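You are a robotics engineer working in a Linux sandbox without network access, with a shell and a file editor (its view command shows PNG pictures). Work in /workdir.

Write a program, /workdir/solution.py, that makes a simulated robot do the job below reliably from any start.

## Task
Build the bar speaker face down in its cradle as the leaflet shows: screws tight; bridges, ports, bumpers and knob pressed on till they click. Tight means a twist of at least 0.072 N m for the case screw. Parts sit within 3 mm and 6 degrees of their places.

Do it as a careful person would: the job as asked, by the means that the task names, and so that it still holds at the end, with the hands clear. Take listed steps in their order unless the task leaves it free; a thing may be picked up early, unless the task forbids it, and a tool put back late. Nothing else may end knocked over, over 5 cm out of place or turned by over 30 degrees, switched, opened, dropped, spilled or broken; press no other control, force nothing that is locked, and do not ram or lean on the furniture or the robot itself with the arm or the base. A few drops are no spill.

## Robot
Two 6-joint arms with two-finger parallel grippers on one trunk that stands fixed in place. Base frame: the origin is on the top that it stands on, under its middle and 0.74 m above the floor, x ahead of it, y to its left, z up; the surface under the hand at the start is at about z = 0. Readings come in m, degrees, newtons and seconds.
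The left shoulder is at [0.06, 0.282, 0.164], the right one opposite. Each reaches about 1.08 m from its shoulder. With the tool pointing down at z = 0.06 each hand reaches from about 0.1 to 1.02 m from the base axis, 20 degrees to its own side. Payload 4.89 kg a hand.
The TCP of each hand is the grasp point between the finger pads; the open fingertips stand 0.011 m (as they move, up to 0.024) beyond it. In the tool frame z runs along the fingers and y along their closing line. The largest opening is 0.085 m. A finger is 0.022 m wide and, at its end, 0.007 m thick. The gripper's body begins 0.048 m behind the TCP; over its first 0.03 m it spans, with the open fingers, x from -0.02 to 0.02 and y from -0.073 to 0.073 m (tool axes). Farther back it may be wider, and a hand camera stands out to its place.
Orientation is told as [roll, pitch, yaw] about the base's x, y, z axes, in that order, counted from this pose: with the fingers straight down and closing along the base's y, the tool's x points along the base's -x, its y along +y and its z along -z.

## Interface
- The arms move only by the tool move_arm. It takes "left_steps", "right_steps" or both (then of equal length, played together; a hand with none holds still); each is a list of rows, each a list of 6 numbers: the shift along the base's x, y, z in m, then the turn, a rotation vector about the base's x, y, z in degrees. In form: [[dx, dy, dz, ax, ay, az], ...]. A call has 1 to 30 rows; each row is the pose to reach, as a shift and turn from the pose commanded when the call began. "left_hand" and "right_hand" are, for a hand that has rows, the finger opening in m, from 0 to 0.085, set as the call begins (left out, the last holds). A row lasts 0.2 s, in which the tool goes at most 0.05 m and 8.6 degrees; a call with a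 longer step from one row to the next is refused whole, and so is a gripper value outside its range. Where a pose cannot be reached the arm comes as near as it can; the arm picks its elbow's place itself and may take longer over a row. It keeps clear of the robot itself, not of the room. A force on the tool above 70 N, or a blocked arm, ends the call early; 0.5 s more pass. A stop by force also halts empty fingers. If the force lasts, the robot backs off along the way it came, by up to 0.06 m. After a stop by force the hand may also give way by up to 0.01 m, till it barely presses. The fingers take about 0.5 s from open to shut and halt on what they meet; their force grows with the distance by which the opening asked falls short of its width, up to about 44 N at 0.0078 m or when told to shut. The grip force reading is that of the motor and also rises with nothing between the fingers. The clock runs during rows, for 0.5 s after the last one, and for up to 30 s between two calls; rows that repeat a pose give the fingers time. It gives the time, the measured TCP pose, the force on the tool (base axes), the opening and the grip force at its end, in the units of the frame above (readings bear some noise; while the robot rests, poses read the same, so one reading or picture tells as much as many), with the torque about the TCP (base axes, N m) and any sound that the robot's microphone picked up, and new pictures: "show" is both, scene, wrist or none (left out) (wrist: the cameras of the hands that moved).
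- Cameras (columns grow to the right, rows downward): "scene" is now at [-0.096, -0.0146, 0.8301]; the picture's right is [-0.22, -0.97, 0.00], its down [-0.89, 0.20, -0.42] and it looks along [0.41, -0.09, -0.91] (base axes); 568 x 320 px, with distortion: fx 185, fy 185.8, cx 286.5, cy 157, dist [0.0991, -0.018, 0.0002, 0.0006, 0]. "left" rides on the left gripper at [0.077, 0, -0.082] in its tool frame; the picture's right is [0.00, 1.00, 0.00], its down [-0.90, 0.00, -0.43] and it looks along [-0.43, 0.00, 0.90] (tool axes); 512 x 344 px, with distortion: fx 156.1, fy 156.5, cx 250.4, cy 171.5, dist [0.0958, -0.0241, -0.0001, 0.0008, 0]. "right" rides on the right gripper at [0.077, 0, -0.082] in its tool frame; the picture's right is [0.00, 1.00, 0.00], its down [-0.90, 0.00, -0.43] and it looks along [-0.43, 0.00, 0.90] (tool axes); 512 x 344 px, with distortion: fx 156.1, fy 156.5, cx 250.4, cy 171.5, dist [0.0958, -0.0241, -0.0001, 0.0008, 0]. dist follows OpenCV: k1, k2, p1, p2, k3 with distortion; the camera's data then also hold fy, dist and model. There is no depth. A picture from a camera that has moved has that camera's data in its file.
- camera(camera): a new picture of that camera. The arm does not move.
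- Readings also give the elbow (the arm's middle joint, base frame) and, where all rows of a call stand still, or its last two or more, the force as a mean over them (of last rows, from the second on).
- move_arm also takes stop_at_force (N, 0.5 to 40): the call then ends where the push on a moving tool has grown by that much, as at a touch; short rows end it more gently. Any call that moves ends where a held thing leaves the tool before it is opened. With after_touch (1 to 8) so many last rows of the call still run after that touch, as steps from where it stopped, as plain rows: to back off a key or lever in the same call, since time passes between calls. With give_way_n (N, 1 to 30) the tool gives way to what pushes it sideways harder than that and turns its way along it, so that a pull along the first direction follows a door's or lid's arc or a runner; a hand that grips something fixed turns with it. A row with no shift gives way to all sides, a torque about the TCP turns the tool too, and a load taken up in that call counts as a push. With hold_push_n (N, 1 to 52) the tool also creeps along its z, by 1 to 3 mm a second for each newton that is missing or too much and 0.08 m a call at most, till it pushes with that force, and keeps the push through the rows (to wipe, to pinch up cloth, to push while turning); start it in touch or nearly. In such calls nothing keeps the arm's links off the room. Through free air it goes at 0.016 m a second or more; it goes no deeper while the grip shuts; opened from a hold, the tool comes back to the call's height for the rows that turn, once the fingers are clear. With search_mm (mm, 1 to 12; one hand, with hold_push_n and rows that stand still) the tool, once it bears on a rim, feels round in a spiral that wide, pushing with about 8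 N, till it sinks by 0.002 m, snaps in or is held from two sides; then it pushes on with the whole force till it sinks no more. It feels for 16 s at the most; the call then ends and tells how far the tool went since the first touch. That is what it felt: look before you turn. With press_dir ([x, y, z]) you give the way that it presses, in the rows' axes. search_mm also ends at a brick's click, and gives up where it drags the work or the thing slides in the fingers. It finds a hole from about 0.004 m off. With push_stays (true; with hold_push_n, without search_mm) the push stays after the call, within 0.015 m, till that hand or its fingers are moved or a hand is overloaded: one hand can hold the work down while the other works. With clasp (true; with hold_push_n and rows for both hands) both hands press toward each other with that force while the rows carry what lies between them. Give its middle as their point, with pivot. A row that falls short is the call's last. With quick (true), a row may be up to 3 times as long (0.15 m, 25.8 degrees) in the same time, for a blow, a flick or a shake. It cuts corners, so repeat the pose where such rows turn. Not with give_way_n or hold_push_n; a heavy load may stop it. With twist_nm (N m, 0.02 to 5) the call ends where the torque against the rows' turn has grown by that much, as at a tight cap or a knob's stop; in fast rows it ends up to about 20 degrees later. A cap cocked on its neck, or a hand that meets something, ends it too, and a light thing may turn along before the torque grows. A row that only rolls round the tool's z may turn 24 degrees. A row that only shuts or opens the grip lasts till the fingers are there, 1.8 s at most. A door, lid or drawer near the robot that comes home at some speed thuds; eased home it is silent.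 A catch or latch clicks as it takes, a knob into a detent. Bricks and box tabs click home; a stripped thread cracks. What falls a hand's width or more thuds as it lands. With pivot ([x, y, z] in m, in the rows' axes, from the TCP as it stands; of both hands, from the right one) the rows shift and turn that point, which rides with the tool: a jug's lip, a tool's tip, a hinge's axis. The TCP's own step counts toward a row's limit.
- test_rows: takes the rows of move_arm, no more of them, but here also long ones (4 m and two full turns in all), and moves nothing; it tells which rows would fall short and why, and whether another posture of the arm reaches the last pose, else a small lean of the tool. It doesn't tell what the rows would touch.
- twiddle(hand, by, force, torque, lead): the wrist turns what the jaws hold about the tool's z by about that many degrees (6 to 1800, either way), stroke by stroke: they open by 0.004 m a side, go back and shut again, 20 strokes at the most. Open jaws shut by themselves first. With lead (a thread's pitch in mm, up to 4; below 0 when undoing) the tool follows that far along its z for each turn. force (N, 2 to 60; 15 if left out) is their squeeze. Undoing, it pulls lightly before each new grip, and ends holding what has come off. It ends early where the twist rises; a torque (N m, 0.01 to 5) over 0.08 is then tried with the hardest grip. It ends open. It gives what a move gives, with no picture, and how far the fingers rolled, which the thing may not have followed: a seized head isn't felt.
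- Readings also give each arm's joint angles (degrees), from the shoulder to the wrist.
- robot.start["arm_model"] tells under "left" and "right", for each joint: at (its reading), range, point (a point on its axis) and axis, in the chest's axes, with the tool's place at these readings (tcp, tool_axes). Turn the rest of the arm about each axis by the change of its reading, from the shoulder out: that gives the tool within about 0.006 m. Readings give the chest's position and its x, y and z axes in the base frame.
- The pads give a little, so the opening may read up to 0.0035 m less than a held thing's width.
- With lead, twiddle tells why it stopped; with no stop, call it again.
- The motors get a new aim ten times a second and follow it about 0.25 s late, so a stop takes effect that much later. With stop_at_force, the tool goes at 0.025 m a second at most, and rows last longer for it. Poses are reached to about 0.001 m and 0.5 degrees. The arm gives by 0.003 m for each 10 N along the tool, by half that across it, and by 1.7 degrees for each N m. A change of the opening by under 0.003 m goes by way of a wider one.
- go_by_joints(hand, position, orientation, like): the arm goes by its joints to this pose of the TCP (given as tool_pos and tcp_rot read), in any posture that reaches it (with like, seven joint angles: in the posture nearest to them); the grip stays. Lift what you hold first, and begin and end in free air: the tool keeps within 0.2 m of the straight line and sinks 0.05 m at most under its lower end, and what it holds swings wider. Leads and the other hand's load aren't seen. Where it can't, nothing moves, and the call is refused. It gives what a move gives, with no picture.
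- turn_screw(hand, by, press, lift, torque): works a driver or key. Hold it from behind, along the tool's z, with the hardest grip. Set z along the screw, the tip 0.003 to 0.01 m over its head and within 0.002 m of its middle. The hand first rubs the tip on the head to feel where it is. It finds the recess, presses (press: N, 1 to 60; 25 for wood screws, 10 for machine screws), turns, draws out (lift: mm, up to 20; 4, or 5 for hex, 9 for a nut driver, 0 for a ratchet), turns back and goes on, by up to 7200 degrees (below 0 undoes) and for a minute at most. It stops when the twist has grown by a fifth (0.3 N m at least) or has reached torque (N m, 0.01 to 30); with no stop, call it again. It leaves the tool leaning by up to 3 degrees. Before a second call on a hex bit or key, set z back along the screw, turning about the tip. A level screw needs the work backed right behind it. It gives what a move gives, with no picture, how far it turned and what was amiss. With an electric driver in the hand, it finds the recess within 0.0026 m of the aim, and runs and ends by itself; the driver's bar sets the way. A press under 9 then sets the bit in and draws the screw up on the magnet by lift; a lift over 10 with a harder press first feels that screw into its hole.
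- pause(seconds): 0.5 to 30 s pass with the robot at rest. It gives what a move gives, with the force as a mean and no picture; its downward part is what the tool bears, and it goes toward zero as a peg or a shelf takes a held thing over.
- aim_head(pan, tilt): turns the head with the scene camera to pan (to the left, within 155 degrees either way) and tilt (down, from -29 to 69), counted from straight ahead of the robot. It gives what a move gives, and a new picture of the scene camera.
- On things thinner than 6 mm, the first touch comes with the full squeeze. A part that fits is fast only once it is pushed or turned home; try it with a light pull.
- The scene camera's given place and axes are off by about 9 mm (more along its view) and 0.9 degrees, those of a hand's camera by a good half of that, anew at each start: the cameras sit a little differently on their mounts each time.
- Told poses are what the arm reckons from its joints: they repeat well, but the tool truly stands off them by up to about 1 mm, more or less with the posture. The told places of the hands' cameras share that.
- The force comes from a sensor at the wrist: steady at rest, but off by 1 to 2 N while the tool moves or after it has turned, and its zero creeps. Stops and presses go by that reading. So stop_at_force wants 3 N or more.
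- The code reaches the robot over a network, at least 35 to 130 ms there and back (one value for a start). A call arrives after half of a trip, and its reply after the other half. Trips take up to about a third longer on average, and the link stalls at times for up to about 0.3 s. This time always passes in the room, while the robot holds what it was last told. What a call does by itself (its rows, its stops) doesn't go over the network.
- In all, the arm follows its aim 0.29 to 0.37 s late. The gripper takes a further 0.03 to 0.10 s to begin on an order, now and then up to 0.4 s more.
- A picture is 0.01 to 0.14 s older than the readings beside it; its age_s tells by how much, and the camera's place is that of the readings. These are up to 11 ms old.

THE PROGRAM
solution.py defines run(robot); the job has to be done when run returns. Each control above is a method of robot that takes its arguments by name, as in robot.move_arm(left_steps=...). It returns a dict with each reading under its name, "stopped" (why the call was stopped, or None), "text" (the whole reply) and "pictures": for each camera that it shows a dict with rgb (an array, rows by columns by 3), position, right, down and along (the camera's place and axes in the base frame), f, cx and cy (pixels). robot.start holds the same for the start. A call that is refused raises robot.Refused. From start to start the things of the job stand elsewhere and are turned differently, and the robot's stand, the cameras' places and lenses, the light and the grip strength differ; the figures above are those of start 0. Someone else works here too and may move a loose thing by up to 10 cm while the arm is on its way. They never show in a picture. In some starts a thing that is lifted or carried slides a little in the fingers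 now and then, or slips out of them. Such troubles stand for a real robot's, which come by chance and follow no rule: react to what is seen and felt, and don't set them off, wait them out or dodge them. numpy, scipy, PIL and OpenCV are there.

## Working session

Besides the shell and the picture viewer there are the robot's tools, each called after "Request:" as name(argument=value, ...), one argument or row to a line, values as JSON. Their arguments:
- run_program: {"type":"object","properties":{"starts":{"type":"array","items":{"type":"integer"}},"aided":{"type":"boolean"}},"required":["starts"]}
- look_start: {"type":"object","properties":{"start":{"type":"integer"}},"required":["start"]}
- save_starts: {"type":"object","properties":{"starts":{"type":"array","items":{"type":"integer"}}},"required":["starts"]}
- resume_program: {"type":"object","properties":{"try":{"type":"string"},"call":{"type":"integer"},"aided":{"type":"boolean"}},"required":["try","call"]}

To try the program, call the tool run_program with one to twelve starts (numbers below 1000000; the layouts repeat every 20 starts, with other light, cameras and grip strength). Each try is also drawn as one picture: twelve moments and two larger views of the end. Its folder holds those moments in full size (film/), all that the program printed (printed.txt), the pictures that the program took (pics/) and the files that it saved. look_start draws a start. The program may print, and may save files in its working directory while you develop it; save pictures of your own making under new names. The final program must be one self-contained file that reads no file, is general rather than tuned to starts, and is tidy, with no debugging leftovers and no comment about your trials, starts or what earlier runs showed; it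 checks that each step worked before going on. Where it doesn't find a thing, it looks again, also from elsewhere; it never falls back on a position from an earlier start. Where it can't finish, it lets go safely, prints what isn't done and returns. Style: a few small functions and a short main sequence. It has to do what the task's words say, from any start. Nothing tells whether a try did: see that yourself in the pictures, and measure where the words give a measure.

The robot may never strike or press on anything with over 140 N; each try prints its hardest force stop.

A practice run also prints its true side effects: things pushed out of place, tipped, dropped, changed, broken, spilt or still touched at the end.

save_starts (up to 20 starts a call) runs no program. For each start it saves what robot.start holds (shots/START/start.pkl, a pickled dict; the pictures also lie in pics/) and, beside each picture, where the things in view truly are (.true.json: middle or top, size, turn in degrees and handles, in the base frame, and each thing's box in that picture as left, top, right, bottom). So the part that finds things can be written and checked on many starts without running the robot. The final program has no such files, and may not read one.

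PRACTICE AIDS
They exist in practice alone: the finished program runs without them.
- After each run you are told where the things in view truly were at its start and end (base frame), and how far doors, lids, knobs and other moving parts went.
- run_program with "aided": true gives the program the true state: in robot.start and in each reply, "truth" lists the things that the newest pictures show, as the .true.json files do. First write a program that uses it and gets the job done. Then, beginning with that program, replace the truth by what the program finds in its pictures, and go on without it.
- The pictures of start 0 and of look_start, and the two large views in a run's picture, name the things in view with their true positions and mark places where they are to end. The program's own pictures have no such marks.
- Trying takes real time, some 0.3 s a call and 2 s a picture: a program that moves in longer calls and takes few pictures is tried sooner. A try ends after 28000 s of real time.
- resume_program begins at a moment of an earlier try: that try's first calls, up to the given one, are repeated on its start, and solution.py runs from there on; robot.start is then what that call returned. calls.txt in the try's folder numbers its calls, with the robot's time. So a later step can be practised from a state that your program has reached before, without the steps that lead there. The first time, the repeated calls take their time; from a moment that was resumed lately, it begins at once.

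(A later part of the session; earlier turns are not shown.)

Request:
run_program(
  starts=[0,1,2,3,4,5,6,7,9,12,14,19],
  aided=true,
)

```text
start 0: the program ran to its end; ended at 150 s after 183 calls; force stops 0; side effects: none; picture: runs/008_start0/film.png
truly, at the start (base frame, m): front housing middle [0.426, -0.1, 0.022], turned -91.0 degrees; steel mesh disc middle [0.181, -0.08, 0.003], turned -77.0 degrees; bar driver middle [0.211, 0.206, 0.012], turned 142.0 degrees; steel mesh disc middle [0.036, 0.235, 0.003], turned 91.0 degrees; bar driver middle [0.12, 0.016, 0.012], turned 86.0 degrees; blue cell pack middle [0.461, 0.122, 0.01], turned -80.0 degrees; sound board middle [0.351, 0.448, 0.024], turned -8.0 degrees; rear shell middle [0.424, -0.383, 0.019], turned 0.0 degrees; driver bridge middle [0.288, 0.344, 0.004], turned 59.0 degrees; driver bridge middle [0.584, 0.211, 0.004], turned -16.0 degrees; bass port middle [0.161, 0.093, 0.011], turned 3.0 degrees; rubber bumper middle [0.505, 0.244, 0.006], turned 114.0 degrees; bass port middle [0.31, 0.165, 0.011], turned 58.0 degrees; rubber bumper middle [0.381, 0.138, 0.006], turned 153.0 degrees; ribbed knob middle [0.404, 0.338, 0.008], turned 106.0 degrees; leaflet middle [0.623, -0.089, 0.133], turned -88.0 degrees
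truly, at the end (base frame, m): front housing middle [0.426, -0.1, 0.022], turned -91.0 degrees; steel mesh disc middle [0.181, -0.08, 0.003], turned -77.0 degrees; bar driver middle [0.211, 0.206, 0.012], turned 142.0 degrees; steel mesh disc middle [0.036, 0.235, 0.003], turned 91.0 degrees; bar driver middle [0.12, 0.016, 0.012], turned 86.0 degrees; blue cell pack middle [0.461, 0.122, 0.01], turned -80.0 degrees; sound board middle [0.351, 0.448, 0.024], turned -8.0 degrees; rear shell middle [0.424, -0.383, 0.019], turned 0.0 degrees; driver bridge middle [0.288, 0.344, 0.004], turned 59.0 degrees; driver bridge middle [0.584, 0.211, 0.004], turned -16.0 degrees; case screw middle [0.155, -0.582, 0.01], turned 60.0 degrees; bass port middle [0.161, 0.093, 0.011], turned 3.0 degrees; rubber bumper middle [0.505, 0.244, 0.006], turned 114.0 degrees; bass port middle [0.31, 0.165, 0.011], turned 58.0 degrees; ribbed knob middle [0.404, 0.338, 0.008], turned 106.0 degrees; cross screwdriver middle [0.399, -0.539, 0.015], turned -24.0 degrees

start 1: the program ran to its end; ended at 143 s after 183 calls; force stops 0; side effects: none; picture: runs/008_start1/film.png
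truly, at the start (base frame, m): front housing middle [0.447, -0.067, 0.022], turned -90.0 degrees; steel mesh disc middle [0.148, 0.169, 0.003], turned 139.0 degrees; bar driver middle [0.346, 0.443, 0.012], turned -96.0 degrees; steel mesh disc middle [0.132, 0.285, 0.003], turned -19.0 degrees; bar driver middle [0.657, 0.248, 0.012], turned 95.0 degrees; blue cell pack middle [0.298, 0.197, 0.01], turned 84.0 degrees; sound board middle [0.368, 0.212, 0.024], turned -11.0 degrees; rear shell middle [0.37, -0.37, 0.019], turned 0.0 degrees; driver bridge middle [0.473, 0.177, 0.004], turned 129.0 degrees; driver bridge middle [0.217, 0.196, 0.004], turned -85.0 degrees; case screw middle [0.318, -0.483, 0.01], turned -7.0 degrees; bass port middle [0.232, 0.324, 0.011], turned 102.0 degrees; rubber bumper middle [0.384, 0.311, 0.006], turned 11.0 degrees; bass port middle [0.136, 0.031, 0.011], turned -107.0 degrees; rubber bumper middle [0.334, 0.338, 0.006], turned 109.0 degrees; ribbed knob middle [0.536, 0.263, 0.008], turned -14.0 degrees
truly, at the end (base frame, m): front housing middle [0.447, -0.067, 0.022], turned -90.0 degrees; steel mesh disc middle [0.148, 0.169, 0.003], turned 139.0 degrees; bar driver middle [0.346, 0.443, 0.012], turned -96.0 degrees; steel mesh disc middle [0.132, 0.285, 0.003], turned -19.0 degrees; bar driver middle [0.657, 0.248, 0.012], turned 95.0 degrees; blue cell pack middle [0.298, 0.197, 0.01], turned 84.0 degrees; sound board middle [0.368, 0.212, 0.024], turned -11.0 degrees; rear shell middle [0.37, -0.37, 0.019], turned 0.0 degrees; driver bridge middle [0.473, 0.177, 0.004], turned 129.0 degrees; driver bridge middle [0.217, 0.196, 0.004], turned -85.0 degrees; rubber bumper middle [0.384, 0.311, 0.006], turned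 11.0 degrees; bass port middle [0.136, 0.031, 0.011], turned -107.0 degrees; rubber bumper middle [0.334, 0.338, 0.006], turned 109.0 degrees; ribbed knob middle [0.536, 0.263, 0.008], turned -14.0 degrees; cross screwdriver middle [0.478, -0.5, 0.015], turned -7.0 degrees; screw block middle [0.24, -0.485, 0.009], turned -90.0 degrees

start 2: the program crashed; ended at 134 s after 110 calls; force stops 1, the hardest at 70 N; side effects: bar leaflet is still touched; picture: runs/008_start2/film.png
truly, at the start (base frame, m): front housing middle [0.383, -0.15, 0.022], turned -97.0 degrees; steel mesh disc middle [0.106, 0.064, 0.003], turned -83.0 degrees; bar driver middle [0.086, -0.122, 0.012], turned 67.0 degrees; bar driver middle [0.239, 0.211, 0.012], turned -90.0 degrees; blue cell pack middle [0.342, 0.149, 0.01], turned -95.0 degrees; sound board middle [0.34, 0.259, 0.024], turned 174.0 degrees; rear shell middle [0.382, -0.446, 0.019], turned 180.0 degrees; driver bridge middle [0.629, 0.149, 0.004], turned -132.0 degrees; driver bridge middle [0.477, 0.161, 0.004], turned 110.0 degrees; bass port middle [0.183, 0.392, 0.011], turned -98.0 degrees; rubber bumper middle [0.255, 0.307, 0.006], turned 166.0 degrees; bass port middle [0.07, 0.2, 0.011], turned 37.0 degrees; rubber bumper middle [0.28, 0.118, 0.006], turned -142.0 degrees; ribbed knob middle [0.245, 0.38, 0.008], turned 32.0 degrees; leaflet middle [0.57, -0.141, 0.133], turned -93.0 degrees; cross screwdriver middle [0.343, -0.552, 0.015], turned 13.0 degrees
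truly, at the end (base frame, m): front housing middle [0.368, -0.145, 0.022], turned -97.0 degrees; steel mesh disc middle [0.106, 0.064, 0.003], turned -83.0 degrees; bar driver middle [0.086, -0.122, 0.012], turned 67.0 degrees; bar driver middle [0.239, 0.211, 0.012], turned -90.0 degrees; blue cell pack middle [0.342, 0.149, 0.01], turned -95.0 degrees; sound board middle [0.34, 0.259, 0.024], turned 174.0 degrees; rear shell middle [0.382, -0.446, 0.019], turned 180.0 degrees; driver bridge middle [0.447, 0.214, 0.004], turned 97.0 degrees; case screw middle [0.182, -0.406, 0.01], turned -160.0 degrees; case screw middle [0.218, -0.373, 0.01], turned 47.0 degrees; bass port middle [0.183, 0.392, 0.011], turned -98.0 degrees; rubber bumper middle [0.255, 0.307, 0.006], turned 166.0 degrees; bass port middle [0.07, 0.2, 0.011], turned 37.0 degrees; rubber bumper middle [0.28, 0.118, 0.006], turned -142.0 degrees; ribbed knob middle [0.245, 0.38, 0.008], turned 32.0 degrees; leaflet middle [0.59, 0.045, 0.145], turned -99.0 degrees
Traceback (most recent call last):
  File "solution.py", line 353, in run
    a.follow(way, rest=1); look(a, 'close ' + t['name'] + ' %.0f %.0f' % (p[0], p[1]))
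    ~~~~~~~~^^^^^^^^^^^^^
  File "solution.py", line 240, in follow
    raise Trouble(f"the {self.side} arm stopped: {reply['stopped'] or 'out of reach'}")
<run_path>.Trouble: the left arm stopped: stopped in row 21 (left hand): the force on the tool passed its limit at 70 N (the readings are from after the stop); the commanded pose is now the measured one

start 3: the program ran to its end; ended at 149 s after 114 calls; force stops 0; side effects: none; picture: runs/008_start3/film.png
truly, at the start (base frame, m): front housing middle [0.434, -0.021, 0.022], turned 94.0 degrees; bar driver middle [0.379, 0.346, 0.012], turned -157.0 degrees; steel mesh disc middle [0.02, 0.19, 0.003], turned -81.0 degrees; bar driver middle [0.158, 0.125, 0.012], turned 143.0 degrees; blue cell pack middle [0.584, 0.315, 0.01], turned 87.0 degrees; sound board middle [0.411, 0.229, 0.024], turned -152.0 degrees; rear shell middle [0.403, -0.258, 0.019], turned 0.0 degrees; driver bridge middle [0.454, 0.458, 0.004], turned 46.0 degrees; driver bridge middle [0.56, 0.435, 0.004], turned 89.0 degrees; rubber bumper middle [0.318, 0.57, 0.006], turned -71.0 degrees; bass port middle [0.273, 0.261, 0.011], turned -180.0 degrees; ribbed knob middle [0.195, 0.204, 0.008], turned 77.0 degrees; leaflet middle [0.629, 0.02, 0.133], turned -90.0 degrees; cross screwdriver middle [0.461, -0.379, 0.015], turned -25.0 degrees
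truly, at the end (base frame, m): front housing middle [0.434, -0.021, 0.022], turned 94.0 degrees; bar driver middle [0.379, 0.346, 0.012], turned -157.0 degrees; steel mesh disc middle [0.02, 0.19, 0.003], turned -81.0 degrees; bar driver middle [0.158, 0.125, 0.012], turned 143.0 degrees; blue cell pack middle [0.584, 0.315, 0.01], turned 87.0 degrees; sound board middle [0.411, 0.229, 0.024], turned -152.0 degrees; rear shell middle [0.403, -0.258, 0.019], turned 0.0 degrees; driver bridge middle [0.454, 0.458, 0.004], turned 46.0 degrees; driver bridge middle [0.56, 0.435, 0.004], turned 89.0 degrees; case screw middle [0.213, -0.441, 0.01], turned -23.0 degrees; bass port middle [0.258, 0.505, 0.011], turned -164.0 degrees; rubber bumper middle [0.318, 0.57, 0.006], turned -71.0 degrees; bass port middle [0.273, 0.261, 0.011], turned -180.0 degrees; rubber bumper middle [0.114, 0.284, 0.006], turned -99.0 degrees; ribbed knob middle [0.195, 0.204, 0.008], turned 77.0 degrees; cross screwdriver middle [0.461, -0.379, 0.015], turned -25.0 degrees

start 4: the program ran to its end; ended at 135 s after 111 calls; force stops 0; side effects: none; picture: runs/008_start4/film.png
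truly, at the start (base frame, m): front housing middle [0.422, 0.013, 0.022], turned -90.0 degrees; steel mesh disc middle [0.157, 0.232, 0.003], turned 58.0 degrees; bar driver middle [0.15, 0.062, 0.012], turned -22.0 degrees; steel mesh disc middle [0.223, 0.581, 0.003], turned 87.0 degrees; bar driver middle [0.553, 0.564, 0.012], turned 63.0 degrees; blue cell pack middle [0.468, 0.424, 0.01], turned -81.0 degrees; sound board middle [0.282, 0.316, 0.024], turned -114.0 degrees; rear shell middle [0.46, -0.244, 0.019], turned -177.0 degrees; driver bridge middle [0.497, 0.321, 0.004], turned 19.0 degrees; driver bridge middle [0.38, 0.513, 0.004], turned 129.0 degrees; case screw middle [0.231, -0.151, 0.01], turned -74.0 degrees; case screw middle [0.226, -0.406, 0.01], turned 21.0 degrees; case screw middle [0.252, -0.235, 0.01], turned -77.0 degrees; bass port middle [0.13, 0.305, 0.011], turned 48.0 degrees; rubber bumper middle [0.378, 0.289, 0.006], turned 64.0 degrees; bass port middle [0.291, 0.531, 0.011], turned -99.0 degrees
truly, at the end (base frame, m): front housing middle [0.422, 0.013, 0.022], turned -90.0 degrees; steel mesh disc middle [0.157, 0.232, 0.003], turned 58.0 degrees; bar driver middle [0.15, 0.062, 0.012], turned -22.0 degrees; steel mesh disc middle [0.223, 0.581, 0.003], turned 87.0 degrees; bar driver middle [0.553, 0.564, 0.012], turned 63.0 degrees; blue cell pack middle [0.468, 0.424, 0.01], turned -81.0 degrees; sound board middle [0.282, 0.316, 0.024], turned -114.0 degrees; rear shell middle [0.46, -0.244, 0.019], turned -177.0 degrees; driver bridge middle [0.497, 0.321, 0.004], turned 19.0 degrees; driver bridge middle [0.38, 0.513, 0.004], turned 129.0 degrees; case screw middle [0.226, -0.406, 0.01], turned 21.0 degrees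; bass port middle [0.13, 0.305, 0.011], turned 48.0 degrees; bass port middle [0.291, 0.531, 0.011], turned -99.0 degrees; ribbed knob middle [0.579, 0.431, 0.008], turned -24.0 degrees; cross screwdriver middle [0.416, -0.371, 0.015], turned -11.0 degrees; screw block middle [0.24, -0.335, 0.009], turned -90.0 degrees

start 5: the program ran to its end; ended at 151 s after 115 calls; force stops 0; side effects: none; picture: runs/008_start5/film.png
truly, at the start (base frame, m): front housing middle [0.439, -0.038, 0.022], turned -90.0 degrees; steel mesh disc middle [0.132, 0.24, 0.003], turned -69.0 degrees; bar driver middle [0.575, 0.345, 0.012], turned 106.0 degrees; steel mesh disc middle [0.235, 0.242, 0.003], turned 115.0 degrees; bar driver middle [0.386, 0.339, 0.012], turned -46.0 degrees; blue cell pack middle [0.096, 0.044, 0.01], turned 1.0 degrees; sound board middle [0.556, 0.481, 0.024], turned 80.0 degrees; rear shell middle [0.472, -0.305, 0.019], turned 0.0 degrees; driver bridge middle [0.393, 0.228, 0.004], turned 156.0 degrees; driver bridge middle [0.515, 0.263, 0.004], turned -90.0 degrees; case screw middle [0.508, -0.237, 0.01], turned -115.0 degrees; bass port middle [0.31, 0.428, 0.011], turned -130.0 degrees; rubber bumper middle [0.485, 0.412, 0.006], turned 154.0 degrees; ribbed knob middle [0.468, 0.333, 0.008], turned 39.0 degrees; leaflet middle [0.629, -0.03, 0.133], turned -90.0 degrees
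truly, at the end (base frame, m): front housing middle [0.439, -0.038, 0.022], turned -90.0 degrees; steel mesh disc middle [0.132, 0.24, 0.003], turned -69.0 degrees; bar driver middle [0.575, 0.345, 0.012], turned 106.0 degrees; steel mesh disc middle [0.235, 0.242, 0.003], turned 115.0 degrees; bar driver middle [0.386, 0.339, 0.012], turned -46.0 degrees; blue cell pack middle [0.096, 0.044, 0.01], turned 1.0 degrees; sound board middle [0.556, 0.481, 0.024], turned 80.0 degrees; rear shell middle [0.472, -0.305, 0.019], turned 0.0 degrees; driver bridge middle [0.393, 0.228, 0.004], turned 156.0 degrees; driver bridge middle [0.515, 0.263, 0.004], turned -90.0 degrees; case screw middle [0.508, -0.237, 0.01], turned -115.0 degrees; bass port middle [0.31, 0.428, 0.011], turned -130.0 degrees; rubber bumper middle [0.485, 0.412, 0.006], turned 154.0 degrees; ribbed knob middle [0.468, 0.333, 0.008], turned 39.0 degrees; cross screwdriver middle [0.518, -0.43, 0.015], turned 11.0 degrees; screw block middle [0.24, -0.435, 0.009], turned -90.0 degrees

start 6: the program ran to its end; ended at 136 s after 107 calls; force stops 0; side effects: pressed on wally+ with the arm or base; picture: runs/008_start6/film.png
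truly, at the start (base frame, m): front housing middle [0.416, -0.144, 0.022], turned -89.0 degrees; steel mesh disc middle [0.072, -0.101, 0.003], turned 101.0 degrees; bar driver middle [0.415, 0.197, 0.012], turned -11.0 degrees; steel mesh disc middle [0.544, 0.13, 0.003], turned -77.0 degrees; bar driver middle [0.211, 0.128, 0.012], turned -8.0 degrees; blue cell pack middle [0.518, 0.334, 0.01], turned 103.0 degrees; sound board middle [0.416, 0.377, 0.024], turned -28.0 degrees; rear shell middle [0.343, -0.433, 0.019], turned -5.0 degrees; driver bridge middle [0.111, 0.032, 0.004], turned 55.0 degrees; driver bridge middle [0.585, 0.213, 0.004], turned -162.0 degrees; case screw middle [0.274, -0.574, 0.01], turned -21.0 degrees; case screw middle [0.294, -0.351, 0.01], turned -43.0 degrees; bass port middle [0.297, 0.148, 0.011], turned 127.0 degrees; rubber bumper middle [0.331, 0.07, 0.006], turned 90.0 degrees; bass port middle [0.102, 0.243, 0.011], turned -86.0 degrees; rubber bumper middle [0.379, 0.299, 0.006], turned -77.0 degrees
truly, at the end (base frame, m): front housing middle [0.416, -0.144, 0.022], turned -89.0 degrees; steel mesh disc middle [0.072, -0.101, 0.003], turned 101.0 degrees; bar driver middle [0.415, 0.197, 0.012], turned -11.0 degrees; steel mesh disc middle [0.544, 0.13, 0.003], turned -77.0 degrees; bar driver middle [0.211, 0.128, 0.012], turned -8.0 degrees; blue cell pack middle [0.518, 0.334, 0.01], turned 103.0 degrees; sound board middle [0.416, 0.377, 0.024], turned -28.0 degrees; rear shell middle [0.343, -0.433, 0.019], turned -5.0 degrees; driver bridge middle [0.111, 0.032, 0.004], turned 55.0 degrees; driver bridge middle [0.585, 0.213, 0.004], turned -162.0 degrees; case screw middle [0.294, -0.351, 0.01], turned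 -43.0 degrees; bass port middle [0.297, 0.148, 0.011], turned 127.0 degrees; rubber bumper middle [0.331, 0.07, 0.006], turned 90.0 degrees; bass port middle [0.102, 0.243, 0.011], turned -86.0 degrees; rubber bumper middle [0.379, 0.299, 0.006], turned -77.0 degrees; ribbed knob middle [0.382, 0.082, 0.008], turned 1.0 degrees

start 7: the program ran to its end; ended at 143 s after 108 calls; force stops 0; side effects: none; picture: runs/008_start7/film.png
truly, at the start (base frame, m): front housing middle [0.45, 0.078, 0.022], turned -84.0 degrees; steel mesh disc middle [0.317, 0.401, 0.003], turned 162.0 degrees; bar driver middle [0.097, 0.162, 0.012], turned 17.0 degrees; steel mesh disc middle [0.295, 0.505, 0.003], turned -60.0 degrees; bar driver middle [0.219, 0.399, 0.012], turned -35.0 degrees; blue cell pack middle [0.459, 0.618, 0.01], turned 33.0 degrees; sound board middle [0.506, 0.528, 0.024], turned -113.0 degrees; rear shell middle [0.37, -0.17, 0.019], turned 0.0 degrees; driver bridge middle [0.455, 0.323, 0.004], turned -160.0 degrees; driver bridge middle [0.208, 0.654, 0.004], turned 139.0 degrees; case screw middle [0.342, -0.4, 0.01], turned 168.0 degrees; bass port middle [0.556, 0.387, 0.011], turned 27.0 degrees; rubber bumper middle [0.413, 0.396, 0.006], turned 42.0 degrees; bass port middle [0.372, 0.325, 0.011], turned 174.0 degrees; rubber bumper middle [0.209, 0.51, 0.006], turned -147.0 degrees; ribbed knob middle [0.558, 0.456, 0.008], turned -138.0 degrees
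truly, at the end (base frame, m): front housing middle [0.45, 0.078, 0.022], turned -84.0 degrees; bar driver middle [0.097, 0.162, 0.012], turned 17.0 degrees; blue cell pack middle [0.459, 0.618, 0.01], turned 33.0 degrees; sound board middle [0.506, 0.528, 0.024], turned -113.0 degrees; rear shell middle [0.37, -0.17, 0.019], turned 0.0 degrees; driver bridge middle [0.455, 0.323, 0.004], turned -160.0 degrees; driver bridge middle [0.208, 0.654, 0.004], turned 139.0 degrees; case screw middle [0.307, -0.262, 0.01], turned 174.0 degrees; case screw middle [0.342, -0.4, 0.01], turned 168.0 degrees; bass port middle [0.556, 0.387, 0.011], turned 27.0 degrees; rubber bumper middle [0.413, 0.396, 0.006], turned 42.0 degrees; bass port middle [0.372, 0.325, 0.011], turned 174.0 degrees; ribbed knob middle [0.558, 0.456, 0.008], turned -138.0 degrees; medium coil middle [0.28, -0.775, 0.011], turned -90.0 degrees; cross screwdriver middle [0.433, -0.328, 0.015], turned -20.0 degrees; large coil middle [0.28, -0.85, 0.014], turned -90.0 degrees

start 9: the program ran to its end; ended at 150 s after 115 calls; force stops 0; side effects: none; picture: runs/008_start9/film.png
truly, at the start (base frame, m): front housing middle [0.435, 0.107, 0.022], turned -101.0 degrees; steel mesh disc middle [0.146, 0.057, 0.003], turned 0.0 degrees; bar driver middle [0.195, 0.535, 0.012], turned 110.0 degrees; steel mesh disc middle [0.349, 0.328, 0.003], turned 10.0 degrees; bar driver middle [0.381, 0.609, 0.012], turned 59.0 degrees; blue cell pack middle [0.1, 0.144, 0.01], turned 31.0 degrees; sound board middle [0.2, 0.45, 0.024], turned -87.0 degrees; rear shell middle [0.364, -0.23, 0.019], turned 1.0 degrees; driver bridge middle [0.325, 0.399, 0.004], turned 171.0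 degrees; driver bridge middle [0.587, 0.352, 0.004], turned 44.0 degrees; case screw middle [0.466, -0.15, 0.01], turned -22.0 degrees; case screw middle [0.37, -0.129, 0.01], turned -31.0 degrees; case screw middle [0.399, -0.098, 0.01], turned -176.0 degrees; bass port middle [0.177, 0.359, 0.011], turned -12.0 degrees; rubber bumper middle [0.445, 0.371, 0.006], turned 143.0 degrees; bass port middle [0.116, 0.256, 0.011], turned -122.0 degrees
truly, at the end (base frame, m): front housing middle [0.435, 0.107, 0.022], turned -101.0 degrees; steel mesh disc middle [0.146, 0.057, 0.003], turned 0.0 degrees; bar driver middle [0.195, 0.535, 0.012], turned 110.0 degrees; steel mesh disc middle [0.349, 0.328, 0.003], turned 10.0 degrees; bar driver middle [0.381, 0.609, 0.012], turned 59.0 degrees; blue cell pack middle [0.1, 0.144, 0.01], turned 31.0 degrees; sound board middle [0.2, 0.45, 0.024], turned -87.0 degrees; rear shell middle [0.364, -0.23, 0.019], turned 1.0 degrees; driver bridge middle [0.325, 0.399, 0.004], turned 171.0 degrees; driver bridge middle [0.587, 0.352, 0.004], turned 44.0 degrees; case screw middle [0.466, -0.15, 0.01], turned -22.0 degrees; case screw middle [0.37, -0.129, 0.01], turned -31.0 degrees; case screw middle [0.399, -0.098, 0.01], turned -176.0 degrees; bass port middle [0.177, 0.359, 0.011], turned -12.0 degrees; rubber bumper middle [0.445, 0.371, 0.006], turned 143.0 degrees; bass port middle [0.116, 0.256, 0.011], turned -122.0 degrees

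start 12: the program crashed; ended at 119 s after 98 calls; force stops 1, the hardest at 70 N; side effects: none; picture: runs/008_start12/film.png
truly, at the start (base frame, m): front housing middle [0.42, 0.124, 0.022], turned -92.0 degrees; steel mesh disc middle [0.184, 0.355, 0.003], turned 33.0 degrees; bar driver middle [0.667, 0.501, 0.012], turned -57.0 degrees; steel mesh disc middle [0.059, 0.185, 0.003], turned 13.0 degrees; bar driver middle [0.267, 0.444, 0.012], turned -6.0 degrees; blue cell pack middle [0.189, 0.583, 0.01], turned -40.0 degrees; sound board middle [0.302, 0.598, 0.024], turned 107.0 degrees; rear shell middle [0.403, -0.165, 0.019], turned 1.0 degrees; driver bridge middle [0.463, 0.452, 0.004], turned -138.0 degrees; driver bridge middle [0.596, 0.4, 0.004], turned 113.0 degrees; case screw middle [0.244, -0.081, 0.01], turned -153.0 degrees; bass port middle [0.382, 0.34, 0.011], turned 102.0 degrees; rubber bumper middle [0.5, 0.367, 0.006], turned 155.0 degrees; bass port middle [0.35, 0.533, 0.011], turned 71.0 degrees; rubber bumper middle [0.434, 0.64, 0.006], turned -126.0 degrees; leaflet middle [0.601, 0.113, 0.133], turned -90.0 degrees
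truly, at the end (base frame, m): front housing middle [0.42, 0.124, 0.022], turned -92.0 degrees; steel mesh disc middle [0.184, 0.355, 0.003], turned 33.0 degrees; bar driver middle [0.667, 0.501, 0.012], turned -57.0 degrees; steel mesh disc middle [0.059, 0.185, 0.003], turned 13.0 degrees; bar driver middle [0.267, 0.444, 0.012], turned -6.0 degrees; blue cell pack middle [0.189, 0.583, 0.01], turned -40.0 degrees; sound board middle [0.302, 0.598, 0.024], turned 107.0 degrees; rear shell middle [0.403, -0.165, 0.019], turned 1.0 degrees; driver bridge middle [0.463, 0.452, 0.004], turned -138.0 degrees; driver bridge middle [0.596, 0.4, 0.004], turned 113.0 degrees; bass port middle [0.382, 0.34, 0.011], turned 102.0 degrees; rubber bumper middle [0.5, 0.367, 0.006], turned 155.0 degrees; bass port middle [0.35, 0.533, 0.011], turned 71.0 degrees; rubber bumper middle [0.434, 0.64, 0.006], turned -126.0 degrees; ribbed knob middle [0.685, 0.369, 0.008], turned 77.0 degrees; leaflet middle [0.601, 0.113, 0.133], turned -90.0 degrees
Traceback (most recent call last):
  File "solution.py", line 353, in run
    a.follow(way, rest=1); look(a, 'close ' + t['name'] + ' %.0f %.0f' % (p[0], p[1]))
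    ~~~~~~~~^^^^^^^^^^^^^
  File "solution.py", line 240, in follow
    raise Trouble(f"the {self.side} arm stopped: {reply['stopped'] or 'out of reach'}")
<run_path>.Trouble: the left arm stopped: stopped in row 23 (left hand): the force on the tool passed its limit at 70 N (the readings are from after the stop); the commanded pose is now the measured one

start 14: the program ran to its end; ended at 133 s after 107 calls; force stops 0; side effects: none; picture: runs/008_start14/film.png
truly, at the start (base frame, m): front housing middle [0.422, 0.15, 0.022], turned -89.0 degrees; steel mesh disc middle [0.122, 0.597, 0.003], turned -164.0 degrees; bar driver middle [0.191, 0.484, 0.012], turned -36.0 degrees; steel mesh disc middle [0.151, 0.171, 0.003], turned 31.0 degrees; bar driver middle [0.25, 0.396, 0.012], turned 2.0 degrees; blue cell pack middle [0.274, 0.521, 0.01], turned -100.0 degrees; sound board middle [0.395, 0.569, 0.024], turned -176.0 degrees; rear shell middle [0.399, -0.193, 0.019], turned 0.0 degrees; driver bridge middle [0.344, 0.382, 0.004], turned 23.0 degrees; driver bridge middle [0.561, 0.399, 0.004], turned 28.0 degrees; case screw middle [0.364, -0.385, 0.01], turned 166.0 degrees; bass port middle [0.157, 0.322, 0.011], turned 1.0 degrees; rubber bumper middle [0.51, 0.623, 0.006], turned 38.0 degrees; bass port middle [0.441, 0.463, 0.011], turned -72.0 degrees; rubber bumper middle [0.454, 0.408, 0.006], turned 51.0 degrees; ribbed knob middle [0.339, 0.668, 0.008], turned 29.0 degrees
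truly, at the end (base frame, m): front housing middle [0.422, 0.15, 0.022], turned -89.0 degrees; steel mesh disc middle [0.151, 0.171, 0.003], turned 31.0 degrees; sound board middle [0.395, 0.569, 0.024], turned -176.0 degrees; rear shell middle [0.399, -0.193, 0.019], turned 0.0 degrees; driver bridge middle [0.561, 0.399, 0.004], turned 28.0 degrees; case screw middle [0.364, -0.385, 0.01], turned 166.0 degrees; bass port middle [0.157, 0.322, 0.011], turned 1.0 degrees; rubber bumper middle [0.51, 0.623, 0.006], turned 38.0 degrees; rubber bumper middle [0.454, 0.408, 0.006], turned 51.0 degrees; ribbed knob middle [0.339, 0.668, 0.008], turned 29.0 degrees; medium coil middle [0.28, -0.775, 0.011], turned -90.0 degrees; cross screwdriver middle [0.474, -0.315, 0.015], turned -6.0 degrees; large coil middle [0.28, -0.85, 0.014], turned -90.0 degrees; screw block middle [0.24, -0.285, 0.009], turned -90.0 degrees

start 19: the program ran to its end; ended at 144 s after 116 calls; force stops 0; side effects: none; picture: runs/008_start19/film.png
truly, at the start (base frame, m): front housing middle [0.427, 0.061, 0.022], turned -88.0 degrees; steel mesh disc middle [0.424, 0.549, 0.003], turned 151.0 degrees; bar driver middle [0.191, 0.483, 0.012], turned -151.0 degrees; steel mesh disc middle [0.239, 0.374, 0.003], turned 95.0 degrees; bar driver middle [0.123, 0.114, 0.012], turned -93.0 degrees; blue cell pack middle [0.407, 0.292, 0.01], turned -93.0 degrees; sound board middle [0.153, 0.283, 0.024], turned 133.0 degrees; rear shell middle [0.371, -0.296, 0.019], turned 0.0 degrees; driver bridge middle [0.577, 0.359, 0.004], turned 174.0 degrees; driver bridge middle [0.531, 0.424, 0.004], turned 153.0 degrees; case screw middle [0.461, -0.434, 0.01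], turned -95.0 degrees; case screw middle [0.361, -0.226, 0.01], turned 19.0 degrees; bass port middle [0.504, 0.283, 0.011], turned -140.0 degrees; rubber bumper middle [0.045, 0.31, 0.006], turned 49.0 degrees; bass port middle [0.29, 0.44, 0.011], turned -17.0 degrees; rubber bumper middle [0.293, 0.492, 0.006], turned 103.0 degrees
truly, at the end (base frame, m): front housing middle [0.427, 0.061, 0.022], turned -88.0 degrees; steel mesh disc middle [0.424, 0.549, 0.003], turned 151.0 degrees; bar driver middle [0.191, 0.483, 0.012], turned -151.0 degrees; bar driver middle [0.123, 0.114, 0.012], turned -93.0 degrees; blue cell pack middle [0.407, 0.292, 0.01], turned -93.0 degrees; sound board middle [0.153, 0.283, 0.024], turned 133.0 degrees; rear shell middle [0.371, -0.296, 0.019], turned 0.0 degrees; driver bridge middle [0.577, 0.359, 0.004], turned 174.0 degrees; driver bridge middle [0.531, 0.424, 0.004], turned 153.0 degrees; case screw middle [0.361, -0.226, 0.01], turned 19.0 degrees; bass port middle [0.504, 0.283, 0.011], turned -140.0 degrees; rubber bumper middle [0.045, 0.31, 0.006], turned 49.0 degrees; bass port middle [0.29, 0.44, 0.011], turned -17.0 degrees; rubber bumper middle [0.293, 0.492, 0.006], turned 103.0 degrees; ribbed knob middle [0.414, 0.436, 0.008], turned -151.0 degrees; cross screwdriver middle [0.423, -0.385, 0.015], turned 3.0 degrees
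```

```bash
cd /workdir && ls && ls runs && ls runs/008_start0 | head -80 && wc -l src/* dev/*.py tools/*
```

```text
dev
pics
runs
shots
solution.py
src
start0
tools
v
002_start1
003_start0
004_start0
005_start0
006_start0
006_start20
006_start40
007_start40
008_start0
008_start1
008_start12
008_start14
008_start19
008_start2
008_start3
008_start4
008_start5
008_start6
008_start7
008_start9
calls.log
calls.txt
film
film.png
log.txt
pics
printed.txt
solution.py
things.pk
v0004.pkl
v0006.pkl
v0008.pkl
v0010.pkl
v0012.pkl
v0014.pkl
v0016.pkl
v0018.pkl
v0020.pkl
v0022.pkl
v0024.pkl
v0026.pkl
v0030.pkl
v0033.pkl
v0036.pkl
v0039.pkl
v0042.pkl
v0045.pkl
v0048.pkl
v0052.pkl
v0054.pkl
v0059.pkl
v0061.pkl
v0063.pkl
v0065.pkl
v0067.pkl
v0069.pkl
v0073.pkl
v0076.pkl
v0079.pkl
v0082.pkl
v0085.pkl
v0088.pkl
v0091.pkl
v0094.pkl
v0097.pkl
v0100.pkl
v0103.pkl
v0106.pkl
v0109.pkl
  107 src/10_geometry.py
   50 src/30_view.py
   97 src/40_arm.py
   90 dev/base.py
   22 dev/e1.py
   46 dev/e2.py
   21 dev/e3.py
   25 dev/e4.py
   28 dev/e5.py
   66 dev/e6.py
   40 dev/hook.py
   42 tools/cv.py
   57 tools/ef.py
    1 tools/last.sh
    1 tools/log.sh
   21 tools/mont.py
  714 total
```

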